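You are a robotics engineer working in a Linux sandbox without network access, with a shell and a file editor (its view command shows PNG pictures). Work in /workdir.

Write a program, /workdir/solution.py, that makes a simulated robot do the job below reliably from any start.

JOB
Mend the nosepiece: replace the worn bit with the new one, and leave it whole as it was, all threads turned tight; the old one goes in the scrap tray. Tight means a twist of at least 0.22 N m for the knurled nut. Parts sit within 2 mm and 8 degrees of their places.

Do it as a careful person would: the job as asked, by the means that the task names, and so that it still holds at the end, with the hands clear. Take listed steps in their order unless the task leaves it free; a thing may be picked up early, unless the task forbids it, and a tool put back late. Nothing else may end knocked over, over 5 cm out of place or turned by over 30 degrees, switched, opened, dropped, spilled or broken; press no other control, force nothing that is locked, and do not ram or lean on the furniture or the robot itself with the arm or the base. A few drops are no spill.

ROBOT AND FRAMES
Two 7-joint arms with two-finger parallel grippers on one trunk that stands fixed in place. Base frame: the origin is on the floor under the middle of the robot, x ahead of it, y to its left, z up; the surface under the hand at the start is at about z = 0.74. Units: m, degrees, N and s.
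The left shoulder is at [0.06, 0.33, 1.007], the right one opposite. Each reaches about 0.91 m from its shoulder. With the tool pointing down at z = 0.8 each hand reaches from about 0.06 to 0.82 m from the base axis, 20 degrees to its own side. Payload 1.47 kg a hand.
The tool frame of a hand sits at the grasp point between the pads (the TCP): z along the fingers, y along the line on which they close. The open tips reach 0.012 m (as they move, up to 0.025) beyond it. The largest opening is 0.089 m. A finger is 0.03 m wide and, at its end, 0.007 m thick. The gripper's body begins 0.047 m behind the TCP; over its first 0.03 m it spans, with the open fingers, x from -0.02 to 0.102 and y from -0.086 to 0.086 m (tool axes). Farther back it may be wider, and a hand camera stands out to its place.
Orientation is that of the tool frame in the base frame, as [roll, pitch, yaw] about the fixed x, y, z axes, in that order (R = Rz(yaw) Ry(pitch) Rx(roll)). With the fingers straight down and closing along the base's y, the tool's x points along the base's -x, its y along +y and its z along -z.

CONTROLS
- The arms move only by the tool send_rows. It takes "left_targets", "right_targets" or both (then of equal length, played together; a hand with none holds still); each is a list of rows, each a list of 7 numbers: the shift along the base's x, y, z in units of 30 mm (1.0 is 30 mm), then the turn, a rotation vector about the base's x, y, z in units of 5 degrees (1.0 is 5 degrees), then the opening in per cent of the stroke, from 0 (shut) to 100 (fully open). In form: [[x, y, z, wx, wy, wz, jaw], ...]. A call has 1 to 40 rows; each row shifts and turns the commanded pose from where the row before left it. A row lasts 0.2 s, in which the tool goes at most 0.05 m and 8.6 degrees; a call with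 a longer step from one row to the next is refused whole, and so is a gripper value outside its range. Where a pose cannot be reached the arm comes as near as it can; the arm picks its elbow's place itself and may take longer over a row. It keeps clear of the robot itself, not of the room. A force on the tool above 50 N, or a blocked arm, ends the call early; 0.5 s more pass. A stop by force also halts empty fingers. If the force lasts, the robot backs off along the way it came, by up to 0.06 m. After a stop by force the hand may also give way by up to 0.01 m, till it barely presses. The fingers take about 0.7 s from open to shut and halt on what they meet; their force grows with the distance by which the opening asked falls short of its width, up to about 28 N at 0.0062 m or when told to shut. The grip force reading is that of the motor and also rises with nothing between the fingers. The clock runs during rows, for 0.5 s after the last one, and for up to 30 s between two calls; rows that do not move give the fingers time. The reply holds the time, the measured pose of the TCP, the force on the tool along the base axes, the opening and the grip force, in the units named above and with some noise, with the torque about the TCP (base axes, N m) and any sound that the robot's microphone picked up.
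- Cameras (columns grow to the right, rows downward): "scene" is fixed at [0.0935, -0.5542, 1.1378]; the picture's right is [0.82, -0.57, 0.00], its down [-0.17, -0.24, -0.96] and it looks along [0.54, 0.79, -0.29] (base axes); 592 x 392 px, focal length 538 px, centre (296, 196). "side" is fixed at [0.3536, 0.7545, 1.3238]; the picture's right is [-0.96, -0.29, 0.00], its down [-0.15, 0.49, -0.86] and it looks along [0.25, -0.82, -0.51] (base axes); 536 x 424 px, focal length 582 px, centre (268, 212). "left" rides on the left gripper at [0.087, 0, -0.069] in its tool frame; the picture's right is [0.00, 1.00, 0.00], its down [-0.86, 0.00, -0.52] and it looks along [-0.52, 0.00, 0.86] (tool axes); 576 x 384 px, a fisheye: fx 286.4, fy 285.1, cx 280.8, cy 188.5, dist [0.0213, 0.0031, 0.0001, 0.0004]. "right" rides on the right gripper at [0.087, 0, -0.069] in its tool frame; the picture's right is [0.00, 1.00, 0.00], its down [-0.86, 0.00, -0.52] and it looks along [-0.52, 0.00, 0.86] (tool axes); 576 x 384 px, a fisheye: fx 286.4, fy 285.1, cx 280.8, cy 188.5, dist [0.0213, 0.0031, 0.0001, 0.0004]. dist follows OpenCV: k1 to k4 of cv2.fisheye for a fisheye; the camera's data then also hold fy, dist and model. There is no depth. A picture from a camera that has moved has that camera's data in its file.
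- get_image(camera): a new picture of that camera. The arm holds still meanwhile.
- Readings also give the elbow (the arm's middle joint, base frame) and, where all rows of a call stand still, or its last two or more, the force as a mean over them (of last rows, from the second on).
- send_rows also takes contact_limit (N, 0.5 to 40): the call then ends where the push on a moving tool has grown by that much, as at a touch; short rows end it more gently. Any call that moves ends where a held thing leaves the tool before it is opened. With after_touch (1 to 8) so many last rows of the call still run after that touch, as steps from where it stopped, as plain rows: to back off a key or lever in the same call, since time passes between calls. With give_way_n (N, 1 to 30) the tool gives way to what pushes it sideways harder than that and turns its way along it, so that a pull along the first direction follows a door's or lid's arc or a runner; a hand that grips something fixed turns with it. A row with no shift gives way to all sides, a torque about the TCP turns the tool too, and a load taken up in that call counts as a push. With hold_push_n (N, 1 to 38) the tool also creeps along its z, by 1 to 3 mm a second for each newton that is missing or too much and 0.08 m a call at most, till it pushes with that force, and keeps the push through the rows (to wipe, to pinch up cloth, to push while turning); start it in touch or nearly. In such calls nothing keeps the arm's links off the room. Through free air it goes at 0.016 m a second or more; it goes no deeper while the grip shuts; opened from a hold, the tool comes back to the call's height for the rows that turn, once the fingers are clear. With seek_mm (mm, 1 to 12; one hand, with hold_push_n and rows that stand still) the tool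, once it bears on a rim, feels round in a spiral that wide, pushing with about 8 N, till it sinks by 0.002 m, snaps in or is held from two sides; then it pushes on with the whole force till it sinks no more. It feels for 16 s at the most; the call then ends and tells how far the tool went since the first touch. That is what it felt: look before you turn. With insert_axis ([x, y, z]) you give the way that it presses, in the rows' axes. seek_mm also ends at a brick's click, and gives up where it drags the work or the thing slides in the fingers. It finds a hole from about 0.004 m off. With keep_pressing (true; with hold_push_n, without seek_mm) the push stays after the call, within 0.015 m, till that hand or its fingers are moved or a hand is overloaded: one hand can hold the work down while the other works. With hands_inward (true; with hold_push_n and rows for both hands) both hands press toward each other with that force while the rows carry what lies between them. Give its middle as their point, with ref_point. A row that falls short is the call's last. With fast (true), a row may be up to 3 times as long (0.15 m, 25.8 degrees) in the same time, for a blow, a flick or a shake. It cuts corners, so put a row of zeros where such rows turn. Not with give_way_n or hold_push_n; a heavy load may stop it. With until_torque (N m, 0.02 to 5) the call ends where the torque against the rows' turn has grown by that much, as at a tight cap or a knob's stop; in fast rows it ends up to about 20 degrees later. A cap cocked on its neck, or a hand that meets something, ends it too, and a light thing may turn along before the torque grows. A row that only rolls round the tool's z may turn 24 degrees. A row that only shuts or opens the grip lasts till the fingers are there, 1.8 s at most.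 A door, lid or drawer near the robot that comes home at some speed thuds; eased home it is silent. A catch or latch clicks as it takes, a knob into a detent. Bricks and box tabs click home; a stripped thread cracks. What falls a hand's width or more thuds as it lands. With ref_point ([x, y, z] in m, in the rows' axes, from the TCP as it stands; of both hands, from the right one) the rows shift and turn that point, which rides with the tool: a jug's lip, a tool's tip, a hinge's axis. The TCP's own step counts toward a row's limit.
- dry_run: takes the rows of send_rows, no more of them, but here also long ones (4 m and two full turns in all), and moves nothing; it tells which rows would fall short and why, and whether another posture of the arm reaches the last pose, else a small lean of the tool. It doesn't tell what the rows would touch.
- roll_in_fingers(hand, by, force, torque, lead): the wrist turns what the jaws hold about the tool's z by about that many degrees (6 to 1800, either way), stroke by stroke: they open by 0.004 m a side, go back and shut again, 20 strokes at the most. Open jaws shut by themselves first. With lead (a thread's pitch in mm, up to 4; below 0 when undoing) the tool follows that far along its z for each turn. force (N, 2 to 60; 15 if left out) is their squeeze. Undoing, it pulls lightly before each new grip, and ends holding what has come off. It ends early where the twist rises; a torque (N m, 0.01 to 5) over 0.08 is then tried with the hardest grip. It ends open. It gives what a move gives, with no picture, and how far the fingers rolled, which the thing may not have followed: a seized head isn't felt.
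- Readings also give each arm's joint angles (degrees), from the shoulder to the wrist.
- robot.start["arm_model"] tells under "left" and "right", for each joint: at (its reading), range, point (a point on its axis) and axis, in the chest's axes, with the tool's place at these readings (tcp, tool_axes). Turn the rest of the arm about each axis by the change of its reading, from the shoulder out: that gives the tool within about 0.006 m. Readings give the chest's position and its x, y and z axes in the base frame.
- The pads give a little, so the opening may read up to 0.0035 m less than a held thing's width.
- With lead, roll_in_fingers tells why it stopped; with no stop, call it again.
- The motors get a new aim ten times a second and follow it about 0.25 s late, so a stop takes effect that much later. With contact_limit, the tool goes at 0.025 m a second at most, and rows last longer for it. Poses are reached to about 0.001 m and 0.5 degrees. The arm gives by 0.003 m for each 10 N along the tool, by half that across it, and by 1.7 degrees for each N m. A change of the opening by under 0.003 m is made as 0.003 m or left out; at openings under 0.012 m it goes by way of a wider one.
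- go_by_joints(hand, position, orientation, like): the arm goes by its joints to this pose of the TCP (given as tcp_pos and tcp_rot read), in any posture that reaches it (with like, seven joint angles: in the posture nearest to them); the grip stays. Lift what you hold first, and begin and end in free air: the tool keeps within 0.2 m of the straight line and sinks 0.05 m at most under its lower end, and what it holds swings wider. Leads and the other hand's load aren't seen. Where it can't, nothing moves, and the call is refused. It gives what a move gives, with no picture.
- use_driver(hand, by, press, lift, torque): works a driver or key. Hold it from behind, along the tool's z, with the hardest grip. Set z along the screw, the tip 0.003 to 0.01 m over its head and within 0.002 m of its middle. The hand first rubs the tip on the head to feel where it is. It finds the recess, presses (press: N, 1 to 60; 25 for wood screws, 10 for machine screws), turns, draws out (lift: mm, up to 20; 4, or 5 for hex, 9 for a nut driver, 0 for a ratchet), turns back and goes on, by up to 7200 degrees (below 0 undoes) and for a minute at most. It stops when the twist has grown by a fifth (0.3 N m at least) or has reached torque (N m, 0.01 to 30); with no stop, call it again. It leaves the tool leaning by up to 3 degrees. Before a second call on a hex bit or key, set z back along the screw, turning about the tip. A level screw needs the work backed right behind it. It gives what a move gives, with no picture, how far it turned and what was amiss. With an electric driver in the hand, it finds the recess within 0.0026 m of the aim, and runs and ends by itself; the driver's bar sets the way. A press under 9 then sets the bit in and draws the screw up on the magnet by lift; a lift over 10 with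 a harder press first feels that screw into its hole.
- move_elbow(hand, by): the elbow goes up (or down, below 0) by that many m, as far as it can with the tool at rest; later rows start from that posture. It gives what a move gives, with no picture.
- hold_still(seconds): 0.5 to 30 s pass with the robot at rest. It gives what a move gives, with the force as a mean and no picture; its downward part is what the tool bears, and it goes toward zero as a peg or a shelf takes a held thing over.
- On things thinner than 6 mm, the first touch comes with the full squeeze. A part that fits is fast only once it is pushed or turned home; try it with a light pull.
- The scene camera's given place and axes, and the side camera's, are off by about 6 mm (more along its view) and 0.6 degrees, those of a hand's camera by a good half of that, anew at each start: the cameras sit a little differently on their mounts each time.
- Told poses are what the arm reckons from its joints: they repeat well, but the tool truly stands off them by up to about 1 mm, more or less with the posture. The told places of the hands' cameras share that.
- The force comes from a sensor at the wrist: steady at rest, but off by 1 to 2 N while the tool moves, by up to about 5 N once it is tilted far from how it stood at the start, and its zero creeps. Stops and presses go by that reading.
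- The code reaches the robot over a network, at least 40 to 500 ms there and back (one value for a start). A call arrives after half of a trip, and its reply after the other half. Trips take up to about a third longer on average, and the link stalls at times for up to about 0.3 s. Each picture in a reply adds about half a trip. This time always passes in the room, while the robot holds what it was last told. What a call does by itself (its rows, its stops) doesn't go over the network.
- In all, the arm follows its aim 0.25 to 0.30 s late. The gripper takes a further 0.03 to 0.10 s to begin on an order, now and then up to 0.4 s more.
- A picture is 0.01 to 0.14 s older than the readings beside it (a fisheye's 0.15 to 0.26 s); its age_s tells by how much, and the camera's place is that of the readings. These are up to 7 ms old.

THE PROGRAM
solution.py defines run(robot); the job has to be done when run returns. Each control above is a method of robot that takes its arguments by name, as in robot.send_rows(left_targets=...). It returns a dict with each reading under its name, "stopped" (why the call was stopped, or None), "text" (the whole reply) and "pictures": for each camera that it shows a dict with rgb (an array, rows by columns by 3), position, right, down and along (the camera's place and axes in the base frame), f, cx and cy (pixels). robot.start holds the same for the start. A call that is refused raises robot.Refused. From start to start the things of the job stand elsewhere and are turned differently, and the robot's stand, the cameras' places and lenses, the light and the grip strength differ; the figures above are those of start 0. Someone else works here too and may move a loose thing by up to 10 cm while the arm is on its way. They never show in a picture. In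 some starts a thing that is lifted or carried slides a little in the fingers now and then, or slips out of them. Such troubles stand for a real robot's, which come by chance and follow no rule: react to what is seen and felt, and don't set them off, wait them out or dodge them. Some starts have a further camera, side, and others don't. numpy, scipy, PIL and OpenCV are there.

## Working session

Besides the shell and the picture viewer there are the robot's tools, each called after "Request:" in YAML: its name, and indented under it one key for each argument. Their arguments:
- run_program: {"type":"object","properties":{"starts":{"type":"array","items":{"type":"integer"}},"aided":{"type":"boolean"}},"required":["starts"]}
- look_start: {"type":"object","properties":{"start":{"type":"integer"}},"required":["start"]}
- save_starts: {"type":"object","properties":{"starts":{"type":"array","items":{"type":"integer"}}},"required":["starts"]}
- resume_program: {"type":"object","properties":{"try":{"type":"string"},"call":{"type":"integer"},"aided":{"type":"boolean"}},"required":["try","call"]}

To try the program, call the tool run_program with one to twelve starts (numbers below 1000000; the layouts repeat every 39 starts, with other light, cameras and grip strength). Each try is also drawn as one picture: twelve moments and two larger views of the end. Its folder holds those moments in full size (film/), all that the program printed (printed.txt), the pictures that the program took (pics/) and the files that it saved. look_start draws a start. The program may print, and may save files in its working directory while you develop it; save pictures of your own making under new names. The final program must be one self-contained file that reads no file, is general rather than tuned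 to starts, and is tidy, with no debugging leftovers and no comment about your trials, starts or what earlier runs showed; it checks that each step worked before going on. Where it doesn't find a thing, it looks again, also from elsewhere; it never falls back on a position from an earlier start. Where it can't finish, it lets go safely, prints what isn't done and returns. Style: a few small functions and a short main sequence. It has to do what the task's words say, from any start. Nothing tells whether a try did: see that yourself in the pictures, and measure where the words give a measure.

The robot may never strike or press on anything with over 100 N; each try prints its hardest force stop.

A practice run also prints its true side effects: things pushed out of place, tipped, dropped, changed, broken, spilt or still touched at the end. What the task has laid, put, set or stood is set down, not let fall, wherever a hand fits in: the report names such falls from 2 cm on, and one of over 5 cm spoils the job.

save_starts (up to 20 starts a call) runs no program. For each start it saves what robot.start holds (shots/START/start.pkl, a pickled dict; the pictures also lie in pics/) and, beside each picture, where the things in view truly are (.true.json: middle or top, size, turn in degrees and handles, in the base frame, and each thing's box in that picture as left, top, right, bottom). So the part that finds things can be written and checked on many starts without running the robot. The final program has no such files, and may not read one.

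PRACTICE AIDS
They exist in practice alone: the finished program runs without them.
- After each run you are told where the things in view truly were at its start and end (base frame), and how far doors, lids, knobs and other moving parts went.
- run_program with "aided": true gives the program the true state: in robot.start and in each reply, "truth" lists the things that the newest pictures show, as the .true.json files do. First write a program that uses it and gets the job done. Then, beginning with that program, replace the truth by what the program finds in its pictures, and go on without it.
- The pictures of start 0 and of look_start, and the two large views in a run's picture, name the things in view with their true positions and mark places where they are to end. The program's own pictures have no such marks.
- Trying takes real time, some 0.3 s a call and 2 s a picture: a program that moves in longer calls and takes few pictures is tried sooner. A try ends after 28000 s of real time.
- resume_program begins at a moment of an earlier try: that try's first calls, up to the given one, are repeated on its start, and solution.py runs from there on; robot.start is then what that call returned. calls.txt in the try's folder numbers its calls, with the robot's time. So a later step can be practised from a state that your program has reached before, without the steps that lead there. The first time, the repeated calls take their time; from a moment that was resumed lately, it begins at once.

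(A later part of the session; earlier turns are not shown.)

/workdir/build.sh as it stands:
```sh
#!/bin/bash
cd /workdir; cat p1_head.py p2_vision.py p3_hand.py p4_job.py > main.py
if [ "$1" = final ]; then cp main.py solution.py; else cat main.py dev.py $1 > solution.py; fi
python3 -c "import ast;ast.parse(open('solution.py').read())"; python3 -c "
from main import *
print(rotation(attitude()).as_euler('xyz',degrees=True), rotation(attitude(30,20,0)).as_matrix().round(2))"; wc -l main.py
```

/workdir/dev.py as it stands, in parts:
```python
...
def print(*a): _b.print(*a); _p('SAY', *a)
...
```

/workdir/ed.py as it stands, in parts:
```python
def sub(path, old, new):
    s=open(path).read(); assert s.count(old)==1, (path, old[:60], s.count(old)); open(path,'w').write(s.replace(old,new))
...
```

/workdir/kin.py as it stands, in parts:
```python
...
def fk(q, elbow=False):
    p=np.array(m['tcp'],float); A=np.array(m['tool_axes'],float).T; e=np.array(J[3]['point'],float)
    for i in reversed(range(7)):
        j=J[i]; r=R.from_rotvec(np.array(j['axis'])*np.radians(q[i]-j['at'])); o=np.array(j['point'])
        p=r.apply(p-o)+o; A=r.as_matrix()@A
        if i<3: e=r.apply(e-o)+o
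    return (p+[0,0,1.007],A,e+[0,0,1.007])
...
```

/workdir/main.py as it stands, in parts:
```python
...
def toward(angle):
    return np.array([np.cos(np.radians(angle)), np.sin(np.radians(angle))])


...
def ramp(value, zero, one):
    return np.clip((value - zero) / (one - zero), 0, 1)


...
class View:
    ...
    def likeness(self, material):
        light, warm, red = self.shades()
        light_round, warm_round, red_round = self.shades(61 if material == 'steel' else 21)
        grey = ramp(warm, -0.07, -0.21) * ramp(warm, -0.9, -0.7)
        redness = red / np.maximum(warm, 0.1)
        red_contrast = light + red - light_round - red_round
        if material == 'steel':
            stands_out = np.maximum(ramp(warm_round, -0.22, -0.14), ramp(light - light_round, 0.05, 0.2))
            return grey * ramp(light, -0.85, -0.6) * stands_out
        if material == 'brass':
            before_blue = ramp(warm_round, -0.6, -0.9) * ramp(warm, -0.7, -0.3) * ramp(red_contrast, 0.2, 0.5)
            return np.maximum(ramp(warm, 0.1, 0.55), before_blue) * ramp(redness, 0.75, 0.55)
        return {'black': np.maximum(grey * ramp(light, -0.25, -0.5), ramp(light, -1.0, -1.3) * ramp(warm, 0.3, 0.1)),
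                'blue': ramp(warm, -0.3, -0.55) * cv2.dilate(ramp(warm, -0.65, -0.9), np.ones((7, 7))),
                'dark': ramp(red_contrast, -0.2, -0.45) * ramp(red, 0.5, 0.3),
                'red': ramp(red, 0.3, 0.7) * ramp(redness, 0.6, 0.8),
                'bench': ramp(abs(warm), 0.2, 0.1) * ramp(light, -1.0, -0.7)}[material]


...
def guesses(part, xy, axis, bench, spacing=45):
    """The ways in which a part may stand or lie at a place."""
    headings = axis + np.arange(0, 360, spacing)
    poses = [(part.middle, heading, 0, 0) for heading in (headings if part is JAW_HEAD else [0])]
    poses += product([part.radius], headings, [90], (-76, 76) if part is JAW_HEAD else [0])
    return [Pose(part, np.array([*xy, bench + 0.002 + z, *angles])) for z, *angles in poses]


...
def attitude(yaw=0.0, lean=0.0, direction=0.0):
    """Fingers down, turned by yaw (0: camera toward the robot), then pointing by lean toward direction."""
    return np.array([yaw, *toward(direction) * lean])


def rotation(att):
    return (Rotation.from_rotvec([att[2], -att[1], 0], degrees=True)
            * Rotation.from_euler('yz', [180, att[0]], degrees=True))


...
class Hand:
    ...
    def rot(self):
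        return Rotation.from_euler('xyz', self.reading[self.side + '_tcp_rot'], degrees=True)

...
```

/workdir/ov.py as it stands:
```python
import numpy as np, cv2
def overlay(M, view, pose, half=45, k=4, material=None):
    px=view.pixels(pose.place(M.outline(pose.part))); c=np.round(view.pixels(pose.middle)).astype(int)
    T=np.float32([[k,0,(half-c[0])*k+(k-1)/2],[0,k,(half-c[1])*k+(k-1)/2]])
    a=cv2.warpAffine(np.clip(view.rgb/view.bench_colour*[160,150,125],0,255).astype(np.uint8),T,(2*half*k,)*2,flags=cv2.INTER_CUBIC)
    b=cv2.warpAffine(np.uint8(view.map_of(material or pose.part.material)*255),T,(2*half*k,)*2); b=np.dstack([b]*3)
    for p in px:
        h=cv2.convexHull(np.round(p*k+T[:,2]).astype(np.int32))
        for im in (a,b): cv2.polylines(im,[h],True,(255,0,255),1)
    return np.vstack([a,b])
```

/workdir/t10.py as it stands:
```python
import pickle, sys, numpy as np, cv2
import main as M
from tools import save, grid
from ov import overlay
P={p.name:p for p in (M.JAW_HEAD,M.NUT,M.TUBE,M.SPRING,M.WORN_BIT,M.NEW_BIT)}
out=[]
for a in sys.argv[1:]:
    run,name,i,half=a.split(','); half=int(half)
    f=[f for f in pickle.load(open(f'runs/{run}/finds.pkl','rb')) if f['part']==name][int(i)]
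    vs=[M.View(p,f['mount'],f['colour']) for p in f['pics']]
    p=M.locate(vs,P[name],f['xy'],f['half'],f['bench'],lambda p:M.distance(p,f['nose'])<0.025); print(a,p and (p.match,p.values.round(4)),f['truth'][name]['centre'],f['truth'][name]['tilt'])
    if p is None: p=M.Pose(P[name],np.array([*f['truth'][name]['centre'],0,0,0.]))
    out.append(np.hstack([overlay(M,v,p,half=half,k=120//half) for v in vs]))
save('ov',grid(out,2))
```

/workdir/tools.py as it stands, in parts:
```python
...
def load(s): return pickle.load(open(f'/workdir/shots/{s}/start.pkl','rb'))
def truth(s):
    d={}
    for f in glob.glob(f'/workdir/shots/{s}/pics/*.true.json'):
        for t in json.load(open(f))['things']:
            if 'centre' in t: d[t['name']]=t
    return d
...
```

```bash
cd /workdir && python3 t10.py "032_start1,worn bit,0,60" "032_start7,worn bit,0,60"; python3 - <<'E'
import json,glob
for f in glob.glob('/workdir/shots/0/pics/*.true.json')[:4]:
    for t in json.load(open(f))['things']: print({k:v for k,v in t.items() if k!='box'})
    print()
E
```

```text
032_start1,worn bit,0,60 (np.float32(0.18468969), array([ 0.5404, -0.1721,  0.7488, 16.8537, 90.    ,  0.    ])) [0.54, -0.173, 0.748] 93
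032_start7,worn bit,0,60 (np.float32(0.40528524), array([ 5.328000e-01, -8.390000e-02,  7.458000e-01,  1.184214e+02,
        9.450000e+01,  0.000000e+00])) [0.538, -0.093, 0.748] 93
{'name': 'new bit', 'centre': [0.672, -0.038, 0.789], 'size': [0.011, 0.011, 0.082], 'yaw': -97.0, 'tilt': 0, 'foot_top_z': [0.748, 0.83]}
{'name': 'guide tube', 'centre': [0.633, 0.105, 0.835], 'size': [0.025, 0.025, 0.054], 'yaw': -90.0, 'tilt': 0, 'foot_top_z': [0.808, 0.862]}
{'name': 'knurled nut', 'centre': [0.633, 0.105, 0.814], 'size': [0.036, 0.036, 0.018], 'yaw': -90.0, 'tilt': 0, 'foot_top_z': [0.805, 0.823]}
{'name': 'jaw head', 'centre': [0.641, 0.105, 0.872], 'size': [0.022, 0.038, 0.043], 'yaw': -90.0, 'tilt': 0, 'foot_top_z': [0.85, 0.893]}
{'name': 'scrap tray', 'top': [0.543, -0.095, 0.744], 'size': [0.12, 0.09], 'yaw': -90.0}
{'name': 'scrap tray', 'centre': [0.543, -0.095, 0.754], 'size': [0.13, 0.1, 0.028], 'yaw': -90.0, 'tilt': 0, 'foot_top_z': [0.74, 0.768]}

{'name': 'new bit', 'centre': [0.672, -0.038, 0.789], 'size': [0.011, 0.011, 0.082], 'yaw': -97.0, 'tilt': 0, 'foot_top_z': [0.748, 0.83]}
{'name': 'guide tube', 'centre': [0.633, 0.105, 0.835], 'size': [0.025, 0.025, 0.054], 'yaw': -90.0, 'tilt': 0, 'foot_top_z': [0.808, 0.862]}
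{'name': 'knurled nut', 'centre': [0.633, 0.105, 0.814], 'size': [0.036, 0.036, 0.018], 'yaw': -90.0, 'tilt': 0, 'foot_top_z': [0.805, 0.823]}
{'name': 'jaw head', 'centre': [0.641, 0.105, 0.872], 'size': [0.022, 0.038, 0.043], 'yaw': -90.0, 'tilt': 0, 'foot_top_z': [0.85, 0.893]}
{'name': 'scrap tray', 'top': [0.543, -0.095, 0.744], 'size': [0.12, 0.09], 'yaw': -90.0}
{'name': 'scrap tray', 'centre': [0.543, -0.095, 0.754], 'size': [0.13, 0.1, 0.028], 'yaw': -90.0, 'tilt': 0, 'foot_top_z': [0.74, 0.768]}

{'name': 'new bit', 'centre': [0.672, -0.038, 0.789], 'size': [0.011, 0.011, 0.082], 'yaw': -97.0, 'tilt': 0, 'foot_top_z': [0.748, 0.83]}
{'name': 'guide tube', 'centre': [0.633, 0.105, 0.835], 'size': [0.025, 0.025, 0.054], 'yaw': -90.0, 'tilt': 0, 'foot_top_z': [0.808, 0.862]}
{'name': 'knurled nut', 'centre': [0.633, 0.105, 0.814], 'size': [0.036, 0.036, 0.018], 'yaw': -90.0, 'tilt': 0, 'foot_top_z': [0.805, 0.823]}
{'name': 'jaw head', 'centre': [0.641, 0.105, 0.872], 'size': [0.022, 0.038, 0.043], 'yaw': -90.0, 'tilt': 0, 'foot_top_z': [0.85, 0.893]}
{'name': 'scrap tray', 'top': [0.543, -0.095, 0.744], 'size': [0.12, 0.09], 'yaw': -90.0}
{'name': 'scrap tray', 'centre': [0.543, -0.095, 0.754], 'size': [0.13, 0.1, 0.028], 'yaw': -90.0, 'tilt': 0, 'foot_top_z': [0.74, 0.768]}

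{'name': 'new bit', 'centre': [0.672, -0.038, 0.789], 'size': [0.011, 0.011, 0.082], 'yaw': -97.0, 'tilt': 0, 'foot_top_z': [0.748, 0.83]}
{'name': 'guide tube', 'centre': [0.633, 0.105, 0.835], 'size': [0.025, 0.025, 0.054], 'yaw': -90.0, 'tilt': 0, 'foot_top_z': [0.808, 0.862]}
{'name': 'knurled nut', 'centre': [0.633, 0.105, 0.814], 'size': [0.036, 0.036, 0.018], 'yaw': -90.0, 'tilt': 0, 'foot_top_z': [0.805, 0.823]}
{'name': 'jaw head', 'centre': [0.641, 0.105, 0.872], 'size': [0.022, 0.038, 0.043], 'yaw': -90.0, 'tilt': 0, 'foot_top_z': [0.85, 0.893]}
{'name': 'scrap tray', 'top': [0.543, -0.095, 0.744], 'size': [0.12, 0.09], 'yaw': -90.0}
{'name': 'scrap tray', 'centre': [0.543, -0.095, 0.754], 'size': [0.13, 0.1, 0.028], 'yaw': -90.0, 'tilt': 0, 'foot_top_z': [0.74, 0.768]}
```

View /workdir/v/ov.png

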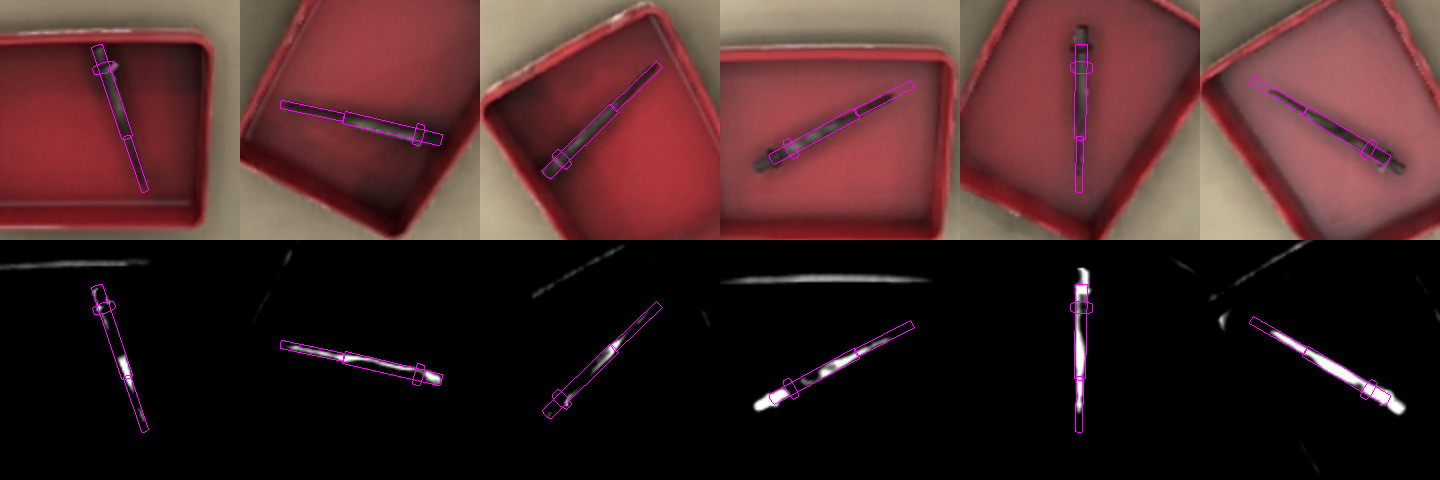

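```bash
cd /workdir && for d in runs/02[0-9]_* runs/03[01]_*; do [ -f $d/log.txt ] || continue; if ! grep -q INJECT $d/log.txt; then n=$(grep -c 'left the tool' $d/log.txt); echo "$d $n"; grep -B1 'left the tool' $d/log.txt | tr -s ' ' | cut -c1-110; fi; done 2>/dev/null | head -120
```

```text
runs/020_start1 0
runs/020_start10 0
runs/020_start14 0
runs/020_start15 0
runs/020_start16 0
runs/020_start17 0
runs/020_start18 0
runs/020_start4 0
runs/021_start1 1
SAY GIVE UP Trouble('bad grip jaw head')
228.2 [0.5749, 0.1595, 0.8701] [-0.1 -0.2 -0.1] F [-0.6, 0.5, 0.0] Tz 0.0 op 0.0 21.3 ['stopped in row 3 (left
runs/021_start10 0
runs/021_start14 0
runs/021_start15 1
110.8 held [0.6326, 0.0554, 0.8485] [179.9 -0. -0.3] F [0.1, -0.2, -1.1] Tz 0.02 op 0.0361 27.8 knurled nut: [
113.4 [0.6329, 0.0553, 0.8888] [180. 0.1 0.1] F [0.1, 0.0, -2.0] Tz 0.01 op 0.0129 28.1 knurled nut: [ 0 0 -71
runs/021_start17 0
runs/021_start18 1
162.4 held [0.663, 0.2482, 0.7847] [-0.3 -0.1 -0.1] F [0.3, 0.0, -0.2] Tz 0.03 op 0.012 27.5 return spring: [ 
164.2 [0.6625, 0.2484, 0.9228] [-0.2 -0.1 -0.1] F [0.5, 0.0, -0.1] Tz 0.02 op 0.0 22.7 return spring: [ 19 11 
runs/021_start3 0
runs/021_start5 0
runs/022_start0 0
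runs/023_start0 0
runs/024_start5 0
runs/025_start0 0
runs/025_start3 5
 #52 81.0 1r [0.5031, 0.2654, 0.9589] [ 0.1 0.1 -0.1] F [0.0, -0.2, -0.3] Tz 0.01 op 0.022 28.1 
 #53 82.4 7r [0.503, 0.266, 0.9025] [ 0.2 0.1 -0.1] F [0.1, -0.2, 0.4] Tz 0.01 op 0.0 21.1 ['heard: thud', 'st
--
 #75 122.0 7r [0.517, 0.3012, 0.7907] [189. 0.1 0. ] F [-0.1, -0.3, -0.5] Tz 0.0 op 0.0364 27.9 
 #76 123.9 17r [0.5173, 0.3018, 0.8529] [189. 0.1 0. ] F [-0.1, -0.3, 0.0] Tz 0.01 op 0.0 15.3 ['stopped in ro
--
 #98 166.5 7r [0.5146, 0.3038, 0.7901] [190. -0.1 -0.1] F [-0.1, -0.3, -0.7] Tz 0.0 op 0.0369 27.5 
 #99 168.1 17r [0.5151, 0.3036, 0.8332] [190. -0.1 -0.1] F [-0.2, -0.2, -0.2] Tz 0.0 op 0.0 22.3 ['stopped in 
--
 #151 276.0 17r [0.388, 0.0278, 0.9587] [190.3 -0.1 -0.1] F [-0.1, -0.3, -0.5] Tz 0.0 op 0.022 27.6 
 #152 277.5 9r [0.3881, 0.0275, 0.9591] [110.1 -0. 0.1] F [0.0, -0.3, -0.2] Tz 0.0 op 0.0 20.9 ['heard: thud',
--
 #261 502.8 1r [0.503, 0.1251, 0.9602] [-0.3 0.3 -0. ] F [0.1, -0.5, -0.1] Tz 0.0 op 0.0352 26.2 
 #262 505.0 8r [0.5027, 0.1245, 0.821] [-0.3 0.2 -0. ] F [0.0, -0.3, 0.6] Tz 0.0 op 0.0 21.5 ['heard: thud', '
runs/028_start0 0
runs/028_start1 0
runs/028_start2 1
 #102 190.5 1r [0.504, 0.224, 0.9617] [0.3 0.1 0.2] F [0.0, -0.1, -0.5] Tz 0.0 op 0.036 27.9 
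 #103 192.1 8r [0.5032, 0.2238, 0.8827] [0.3 0.1 0.2] F [-0.3, -0.2, 0.0] Tz 0.0 op 0.0 22.6 ['heard: thud', '
runs/028_start4 0
runs/029_start0 0
runs/029_start2 2
 #259 558.0 16r [0.5036, 0.1548, 0.958] [-0.2 -0.2 0. ] F [-0.1, -0.5, 0.0] Tz -0.01 op 0.0116 28.0 J 20 2 0 
 #260 559.5 7r [0.5727, 0.1551, 0.9572] [-0.2 -0.4 -0.1] F [-0.1, -0.3, 0.0] Tz 0.0 op 0.0 22.8 J 18 14 0 ['he
--
 #332 718.3 16r [0.5035, 0.2963, 0.9601] [-0.1 0. 0.3] F [-0.2, -0.5, -0.6] Tz 0.0 op 0.0184 28.3 J 7 -4 -2 
 #333 719.9 10r [0.5598, 0.2354, 0.9603] [-0.1 -0.1 0.3] F [-0.1, -0.8, 0.2] Tz -0.01 op 0.0 21.0 J 10 7 0 ['h
runs/029_start4 3
 #281 517.5 7r [0.499, 0.1181, 0.7905] [56.5 -0.2 0. ] F [-0.2, -0.4, -0.7] Tz 0.0 op 0.036 27.8 J 22 19 3 
 #282 520.8 17r [0.499, 0.118, 0.9294] [56.5 -0.1 0.1] F [0.3, 0.1, -0.1] Tz 0.0 op 0.0 20.9 J 21 5 4 ['heard:
--
 #520 928.5 4r [0.3841, 0.0349, 0.9589] [79.8 0. 0. ] F [-0.4, -0.6, -1.2] Tz 0.0 op 0.0357 28.1 J 25 -5 16 
 #521 931.0 10r [0.3846, 0.0349, 0.8756] [ 80. -11.8 -65.9] F [-0.2, -0.2, -0.1] Tz -0.02 op 0.0 16.8 J 20 8 -
--
 #606 1124.3 7r [0.5048, 0.2659, 0.7924] [-0.3 -0.1 -0.1] F [-0.2, -0.8, -0.5] Tz -0.01 op 0.022 28.0 J 2 13 5
 #607 1128.2 17r [0.5041, 0.2653, 0.9584] [-0.3 -0.1 -0.1] F [-0.6, -0.5, 0.0] Tz -0.02 op 0.0 23.1 J 2 -3 5 [
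runs/029_start5 0
runs/029_start6 0
runs/029_start7 0
runs/031_start10 0
runs/031_start11 0
runs/031_start12 2
 #304 553.2 16r [0.5527, 0.2451, 0.9577] [-0.2 -0.1 0.1] F [0.2, -0.2, -0.7] Tz 0.03 op 0.0189 28.2 J -6 6 17 
 #305 554.7 10r [0.6058, 0.1885, 0.9573] [-0.2 -0.2 0.2] F [0.5, -0.1, 0.1] Tz 0.03 op 0.0 22.4 J -1 19 19 ['h
--
 #359 705.3 17r [0.552, 0.174, 0.9578] [-0.2 -0.1 0. ] F [-0.2, 0.3, -0.4] Tz 0.03 op 0.0357 27.5 J 10 9 7 
 #360 707.1 8r [0.6585, 0.1168, 0.9568] [-0.2 -0.2 0. ] F [0.2, 0.2, 0.1] Tz 0.04 op 0.0 22.7 J 14 34 8 ['hear
runs/031_start13 0
runs/031_start14 0
runs/031_start3 2
 #253 519.3 7r [0.5021, 0.1955, 0.8085] [-0.1 -0.1 0.1] F [0.1, -0.5, -0.1] Tz 0.0 op 0.0188 28.2 J 14 13 2 
 #254 521.8 16r [0.5021, 0.1952, 0.8967] [-0.1 -0.1 0.1] F [-0.3, -0.4, -0.3] Tz 0.0 op 0.0 23.0 J 13 3 3 ['he
--
 #326 654.9 7r [0.4682, 0.2183, 0.7922] [ 0. 0.1 -0. ] F [-0.2, -0.5, -0.5] Tz 0.0 op 0.0356 28.0 J 38 10 -22 
 #327 656.6 17r [0.4681, 0.2189, 0.8437] [ 0. -0.2 -0.1] F [-0.2, -0.4, 0.1] Tz 0.0 op 0.0 19.8 J 38 2 -23 ['s
runs/031_start8 1
 #220 456.9 16r [0.5041, 0.0048, 0.9592] [-0.2 -0.1 0. ] F [-0.3, -0.1, 0.0] Tz 0.0 op 0.0121 27.4 J 25 16 12 
 #221 458.8 7r [0.5926, 0.005, 0.9581] [-0.2 -0.1 0. ] F [-0.4, 0.2, 0.0] Tz -0.01 op 0.0 21.9 J 23 32 11 ['he
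runs/031_start9 0
```

```bash
cd /workdir && python3 - <<'E'
import pickle,glob,collections
seen=set()
for d in sorted(glob.glob('runs/0[23]*/finds.pkl')):
    try: fs=pickle.load(open(d,'rb'))
    except Exception as e: continue
    for f in fs:
        for n,t in f['truth'].items():
            if n in('scrap tray',): continue
            if 'nose' not in f: continue
            dx,dy=t['centre'][0]-f['nose'][0],t['centre'][1]-f['nose'][1]
            if abs(dx)<0.012 and abs(dy)<0.012: continue
            k=(n,round(t['tilt']/5)*5,round(t['centre'][2],3))
            seen.add((k,d[5:-10],round(dx,2),round(dy,2)))
c=collections.defaultdict(list)
for k,d,dx,dy in seen: c[k].append((d,dx,dy))
for k in sorted(c): print(k,len(c[k]),c[k][:2] if len(c[k])<4 else '')
E
grep -n "jaw head" runs/032_start1/printed.txt | head -3; cat ed.py
```

```text
('guide tube', 0, 0.767) 26 
('guide tube', 85, 0.753) 1 [('032_start6', np.float64(-0.09), np.float64(0.14))]
('guide tube', 90, 0.753) 1 [('032_start6', np.float64(-0.09), np.float64(0.14))]
('guide tube', 95, 0.751) 8 
('jaw head', 0, 0.761) 26 
('jaw head', 90, 0.749) 6 
('jaw head', 90, 0.759) 1 [('032_start1', np.float64(-0.17), np.float64(0.21))]
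('knurled nut', 0, 0.749) 27 
('knurled nut', 90, 0.758) 5 
('knurled nut', 180, 0.749) 1 [('029_start4', np.float64(-0.25), np.float64(-0.02))]
('new bit', 0, 0.789) 24 
('return spring', 0, 0.751) 32 
('return spring', 90, 0.746) 6 
('return spring', 180, 0.751) 1 [('032_start10', np.float64(-0.25), np.float64(-0.03))]
('worn bit', 95, 0.744) 2 [('032_start0', np.float64(-0.02), np.float64(-0.1)), ('028_start4', np.float64(-0.21), np.float64(0.05))]
('worn bit', 95, 0.748) 22 
1:Trying again: the jaw head slipped.
10:Stopped: the worn bit could not be put in its place. Not done: lay the worn bit in the scrap tray; put on the new bit; put on the return spring; put on the guide tube; put on the knurled nut; tighten the nut; put on the jaw head.
def sub(path, old, new):
    s=open(path).read(); assert s.count(old)==1, (path, old[:60], s.count(old)); open(path,'w').write(s.replace(old,new))
def between(path, a, b, new):
    s=open(path).read(); i=s.index(a); j=s.index(b,i) if b else len(s); open(path,'w').write(s[:i]+new+s[j:])
```

```bash
cd /workdir && cat kin.py | head -60; cat t11.py | head -30
```

```text
import pickle, numpy as np
from scipy.spatial.transform import Rotation as R
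from scipy.optimize import least_squares
np.set_printoptions(suppress=True, precision=3, linewidth=200)
def model(s): return pickle.load(open(f'shots/{s}/start.pkl','rb'))['arm_model']['left']
m=model(0)
J=[{k:m[k][i] for k in ('at','range','point','axis')} for i in range(7)]
def fk(q, elbow=False):
    p=np.array(m['tcp'],float); A=np.array(m['tool_axes'],float).T; e=np.array(J[3]['point'],float)
    for i in reversed(range(7)):
        j=J[i]; r=R.from_rotvec(np.array(j['axis'])*np.radians(q[i]-j['at'])); o=np.array(j['point'])
        p=r.apply(p-o)+o; A=r.as_matrix()@A
        if i<3: e=r.apply(e-o)+o
    return (p+[0,0,1.007],A,e+[0,0,1.007])
def ik(p,rot,like):
    f=lambda q: np.r_[(fk(q)[0]-p)*1000, (R.from_matrix(fk(q)[1])*rot.inv()).as_rotvec(degrees=True)*5,(q-like)*0.01]
    return least_squares(f,np.array(like,float)).x
if __name__=='__main__':
    for j in J: print(j)
    import main as M
    for s in range(8): print(model(s)['at'])
    for like in ([20,25,0,99,0,70,-155],[0,25,20,99,0,70,-155],[139,-24,-99,98,-24,78,-135]):
      for p in ([0.52,0.1,1.02],[0.45,0.1,1.05]):
        q=ik(np.array(p),M.rotation(M.attitude()),like); print(p,q,fk(q)[2])
    a=np.array([175.2, -64.2, -91.1, 75.0, -65.7, 91.1, -96.2]); b=ik(np.array([0.45,0.1,1.05]),M.rotation(M.attitude()),[20,25,0,99,0,70,-155])
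    for a in (a,np.array([139,-24,-99,98,-24,78,-135]),np.array([85.7, -41.7, -44.1, 112.0, -28.1, 99.2, -135.0])):
        print([np.round(fk(a+(b-a)*t)[0],2).tolist() for t in np.linspace(0,1,7)])
import numpy as np, cv2
from tools import *
ims=[]
for s in range(20):
    st=load(s); n=300; res=0.006
    acc=np.zeros((190,n,3),np.uint8)
    for cam in ('scene','side','right','left'):
        if cam not in st['pictures']: continue
        p=st['pictures'][cam]
        u,v=np.meshgrid(np.arange(n),np.arange(190)); P=np.stack([1.2-v*res,0.9-u*res,np.full(u.shape,0.74)],-1)
        uv=project(p,P).astype(np.float32); d=(P-p['position'])@np.array(p['along'])
        h,w=p['rgb'].shape[:2]
        ok=(uv[...,0]>20)&(uv[...,0]<w-20)&(uv[...,1]>0)&(uv[...,1]<(250 if cam in('left','right') else h))&(d>0)
        acc[ok]=cv2.remap(p['rgb'],uv[...,0],uv[...,1],cv2.INTER_LINEAR)[ok]
    for x in (0.2,0.4,0.6,0.8,1.0): cv2.line(acc,(0,int((1.2-x)/res)),(8,int((1.2-x)/res)),(255,255,0),1)
    for y in (-0.6,-0.3,0,0.3,0.6): cv2.line(acc,(int((0.9-y)/res),180),(int((0.9-y)/res),190),(255,255,0),1)
    cv2.circle(acc,(int((0.9-0.33)/res),int((1.2-0.06)/res)),int(0.85/res),(255,0,255),1)
    cv2.putText(acc,str(s),(2,12),0,0.5,(255,255,255)); ims.append(acc)
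save('plans',grid(ims,5))
```

```bash
cd /workdir && cat > t13.py <<'E'
from kin import *
import main as M
lo=np.array([j['range'][0] for j in J],float); hi=np.array([j['range'][1] for j in J],float)
print(lo,hi)
def ok(p,rot,like):
    f=lambda q: np.r_[(fk(q)[0]-p)*1000, (R.from_matrix(fk(q)[1])*rot.inv()).as_rotvec(degrees=True)*5,(q-like)*0.003]
    r=least_squares(f,np.clip(np.array(like,float),lo+1,hi-1),bounds=(lo,hi),max_nfev=40); return np.linalg.norm(r.fun[:6])<1, r.x
for b in (-35,0):
  for z in (0.96,0.77):
    for lean in (0,15,30,45):
      out=[]
      for yaw in (0,90,180,270):
        q=np.array([20,25,0,99,0,70,-155+yaw]); d=0.62
        while d<1:
            g,q2=ok(np.r_[M.SHOULDER+M.toward(b)*d,z],M.rotation(M.attitude(yaw,lean,b)),q)
            if not g: break
            q=q2; d+=0.01
        out.append(round(d-0.01,2))
      print(b,z,lean,out)
E
timeout 550 python3 t13.py
```

```text
[-175. -116. -175.   -3. -175.  -95. -175.] [175. 118. 175. 181. 175. 178. 175.]
-35 0.96 0 [0.69, 0.69, 0.69, 0.69]
-35 0.96 15 [0.76, 0.76, 0.76, 0.76]
-35 0.96 30 [0.82, 0.82, 0.82, 0.82]
-35 0.96 45 [0.87, 0.87, 0.87, 0.87]
-35 0.77 0 [0.72, 0.72, 0.72, 0.72]
-35 0.77 15 [0.78, 0.78, 0.78, 0.78]
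-35 0.77 30 [0.83, 0.83, 0.83, 0.83]
-35 0.77 45 [0.86, 0.86, 0.86, 0.86]
0 0.96 0 [0.69, 0.69, 0.69, 0.69]
0 0.96 15 [0.76, 0.76, 0.76, 0.76]
0 0.96 30 [0.82, 0.82, 0.82, 0.82]
0 0.96 45 [0.87, 0.87, 0.87, 0.87]
0 0.77 0 [0.72, 0.72, 0.72, 0.72]
0 0.77 15 [0.78, 0.78, 0.78, 0.78]
0 0.77 30 [0.83, 0.83, 0.83, 0.83]
0 0.77 45 [0.86, 0.86, 0.86, 0.86]
```

```bash
cd /workdir && ls shots; python3 - <<'E'
from tools import *
for s in sorted(map(int,os.listdir('shots'))):
    t=truth(s); a=np.array(t['guide tube']['centre']); b=np.array(t['new bit']['centre']); c=np.array(t['scrap tray']['centre'])
    print(s,a,round(np.hypot(a[0]-.06,a[1]-.33),3),'bit',round(np.hypot(b[0]-.06,b[1]-.33),3),'tray',round(np.hypot(c[0]-.06,c[1]-.33),3),t['jaw head']['yaw'])
E
```

```text
0
1
10
11
12
13
14
15
16
17
18
19
2
3
4
5
6
7
8
9
0 [0.633 0.105 0.835] 0.616 bit 0.714 tray 0.643 -90.0
1 [0.633 0.005 0.835] 0.659 bit 0.78 tray 0.713 -90.0
2 [0.633 0.155 0.835] 0.599 bit 0.684 tray 0.611 -90.0
3 [0.633 0.055 0.835] 0.636 bit 0.756 tray 0.677 -90.0
4 [0.633 0.055 0.835] 0.636 bit 0.741 tray 0.677 -90.0
5 [0.683 0.105 0.835] 0.662 bit 0.722 tray 0.682 -90.0
6 [0.633 0.155 0.835] 0.599 bit 0.653 tray 0.611 -90.0
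7 [0.633 0.105 0.835] 0.616 bit 0.713 tray 0.643 -90.0
8 [0.633 0.005 0.835] 0.659 bit 0.742 tray 0.713 -90.0
9 [0.633 0.105 0.835] 0.616 bit 0.729 tray 0.643 -90.0
10 [0.683 0.205 0.835] 0.635 bit 0.704 tray 0.624 -90.0
11 [0.633 0.155 0.835] 0.599 bit 0.698 tray 0.611 -90.0
12 [0.683 0.105 0.835] 0.662 bit 0.779 tray 0.682 -90.0
13 [0.633 0.055 0.835] 0.636 bit 0.726 tray 0.677 -90.0
14 [0.633 0.005 0.835] 0.659 bit 0.759 tray 0.713 -90.0
15 [0.633 0.055 0.835] 0.636 bit 0.756 tray 0.677 -90.0
16 [0.633 0.055 0.835] 0.636 bit 0.739 tray 0.677 -90.0
17 [0.633 0.055 0.835] 0.636 bit 0.734 tray 0.677 -90.0
18 [0.633 0.055 0.835] 0.636 bit 0.773 tray 0.677 -90.0
19 [0.633 0.055 0.835] 0.636 bit 0.76 tray 0.677 -90.0
```

```bash
cd /workdir && cat t9.py && cp main.py main_032.py && python3 - <<'E'
from ed import *
sub('p2_vision.py',"""        return {'black':""","""        if material == 'dark':
            in_red = ramp(red_round - red, 0.1, 0.35) * ramp(light, -0.3, -0.55) * ramp(red_round, 0.25, 0.4)
            return np.maximum(ramp(red_contrast, -0.2, -0.45) * ramp(red, 0.5, 0.3), in_red)
        return {'black':""")
sub('p2_vision.py',"""                'dark': ramp(red_contrast, -0.2, -0.45) * ramp(red, 0.5, 0.3),
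""","")
sub('p2_vision.py',"(-76, 76) if part","(-76, 76, 180) if part")
E
./build.sh >/dev/null; python3 t10.py "032_start1,worn bit,0,60" "032_start7,worn bit,0,60" "032_start1,worn bit,3,60" "032_start0,worn bit,3,60"
```

```text
import pickle, sys, glob, numpy as np, cv2
import main as M
from multiprocessing import Pool
name=sys.argv[1]; part={p.name:p for p in (M.JAW_HEAD,M.NUT,M.TUBE,M.SPRING,M.WORN_BIT,M.NEW_BIT)}[name]
F=[(p,f) for p in sorted(glob.glob('runs/*/finds.pkl')) for f in pickle.load(open(p,'rb')) if f['part']==name and f['half']<0.1]
G=M.guesses
def one(a):
    path,f=a; t=f['truth'].get(name)
    if not t: return ''
    vs=[M.View(p,f['mount'],f['colour']) for p in f['pics']]; out=[]
    for up in (True,False):
        M.guesses=lambda *a: [g for g in G(*a) if g.upright==up]
        p=M.locate(vs,part,f['xy'],0.04,f['bench'],lambda p:False)
        out.append(p)
    if not all(out): return f'{path[5:16]} none'
    tu=t['tilt']<45 or t['tilt']>135
    good,bad=out if tu else out[::-1]
    return f"{path[5:16]} tilt {t['tilt']:3d} right {good.match:.2f} wrong {bad.match:.2f} margin {good.match-bad.match:+.2f} err {np.round((good.place([0.008*(part is M.JAW_HEAD),0,part.length/2])-t['centre'])*1000,1)}" + (f' ud {M.upside_down(vs,good)}' if part is M.NUT and tu else '')
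with Pool(2) as P: print('\n'.join(P.map(one,F)))
032_start1,worn bit,0,60 (np.float32(0.68673724), array([ 0.5377, -0.1722,  0.7488, 17.1578, 93.    ,  0.    ])) [0.54, -0.173, 0.748] 93
032_start7,worn bit,0,60 (np.float32(0.656086), array([ 5.385000e-01, -9.440000e-02,  7.474000e-01,  1.181824e+02,
        9.150000e+01,  0.000000e+00])) [0.538, -0.093, 0.748] 93
032_start1,worn bit,3,60 (np.float32(0.4161784), array([ 6.36800e-01, -5.75000e-02,  7.48400e-01,  1.79461e+02,
        9.00000e+01,  0.00000e+00])) [0.54, -0.173, 0.748] 93
032_start0,worn bit,3,60 (np.float32(0.60914975), array([ 6.140000e-01,  3.100000e-03,  7.440000e-01, -1.555791e+02,
        9.225000e+01,  0.000000e+00])) [0.617, 0.005, 0.744] 93
```

View /workdir/v/ov.png

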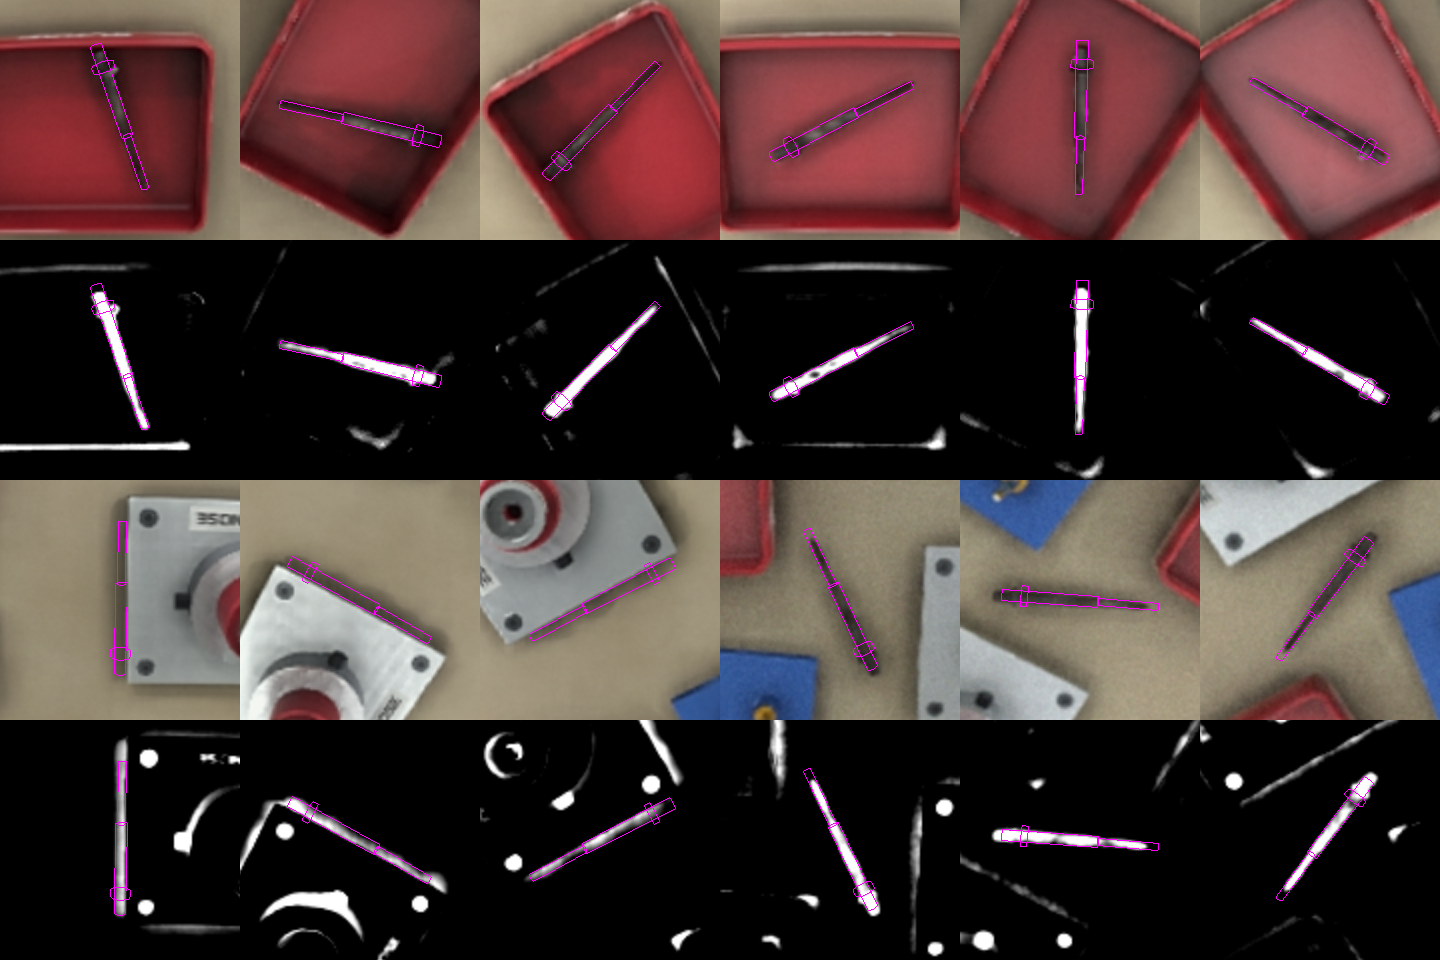

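```bash
cd /workdir && python3 t9.py 'worn bit' | awk '{print $1,$3,$5,$7,$11,$12,$13,$14}' | sort -k3 | awk 'NR<=26 || NR%6==0'; python3 t9.py 'jaw head' | sort -k9 | head -8
```

```text
032_start0/       
032_start1/ 93 0.38 0.29 [ 92. 115.7 0.4]
032_start1/ 93 0.42 0.28 [ 96.8 115.5 0.4]
032_start1/ 93 0.42 0.28 [ 98.9 115.8 0.4]
032_start1/ 93 0.42 0.29 [ 87.3 115.5 -0.4]
032_start1/ 93 0.42 0.29 [ 91.5 115.4 -0.4]
032_start1/ 93 0.43 0.28 [ 96.5 115.7 -0.4]
032_start1/ 93 0.44 0.28 [ 95. 115.5 0.4]
032_start1/ 93 0.44 0.28 [ 97. 115.6 0.4]
032_start1/ 93 0.44 0.29 [ 98.6 115.7 -0.4]
032_start0/ 93 0.61 0.22 [ 7.6 2.9 -0.4]
032_start0/ 93 0.61 0.29 [-3. -1.9 -0. ]
032_start0/ 93 0.62 0.21 [ 5.4 2. -1.1]
032_start0/ 93 0.63 0.22 [ 5.3 1.8 -0.
032_start0/ 93 0.63 0.22 [ 5.3 2.2 -0.4]
032_start0/ 93 0.63 0.27 [-1.6 -1.4 -1.1] 
031_start3/ 93 0.64 0.29 [ 0.2 -1.4 0.1]
031_start10 93 0.64 0.34 [ 1. -1.6 1.7]
032_start10 93 0.64 0.35 [-0.3 -0.2 1.6] 
028_start4/ 93 0.65 0.34 [ 1.4 0. -1.1]
029_start5/ 93 0.65 0.34 [-1.1 0.5 0.3] 
032_start0/ 93 0.66 0.28 [-1.3 -1. -0.4] 
029_start7/ 93 0.66 0.33 [-0.2 0.4 0.3] 
031_start14 93 0.66 0.34 [ 1.1 -3. 0.1]
031_start9/ 93 0.66 0.34 [-0.3 1.7 1.2] 
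032_start7/ 93 0.66 0.35 [ 0.5 -1.4 -0.7]
031_start8/ 93 0.68 0.31 [1.1 0. 0.3] 
032_start6/ 93 0.68 0.36 [0.3 0.4 0.8] 
028_start1/ 93 0.72 0.37 [-0.2 0.5 0.7] 
025_start3/ none
032_start10 none
032_start10 none
029_start4/ tilt  90 right 0.75 wrong 0.69 margin +0.07 err [ 1.3 -0.6  0.9]
032_start10 tilt  90 right 0.77 wrong 0.69 margin +0.08 err [ 0.3 -0.8 -0.1]
032_start10 tilt  90 right 0.77 wrong 0.69 margin +0.08 err [ 0.4 -0.5  0.4]
025_start3/ tilt  90 right 0.79 wrong 0.70 margin +0.09 err [-0.4  0.5  1.4]
025_start3/ tilt  90 right 0.79 wrong 0.70 margin +0.09 err [-0.4 -0.7  1.8]
```

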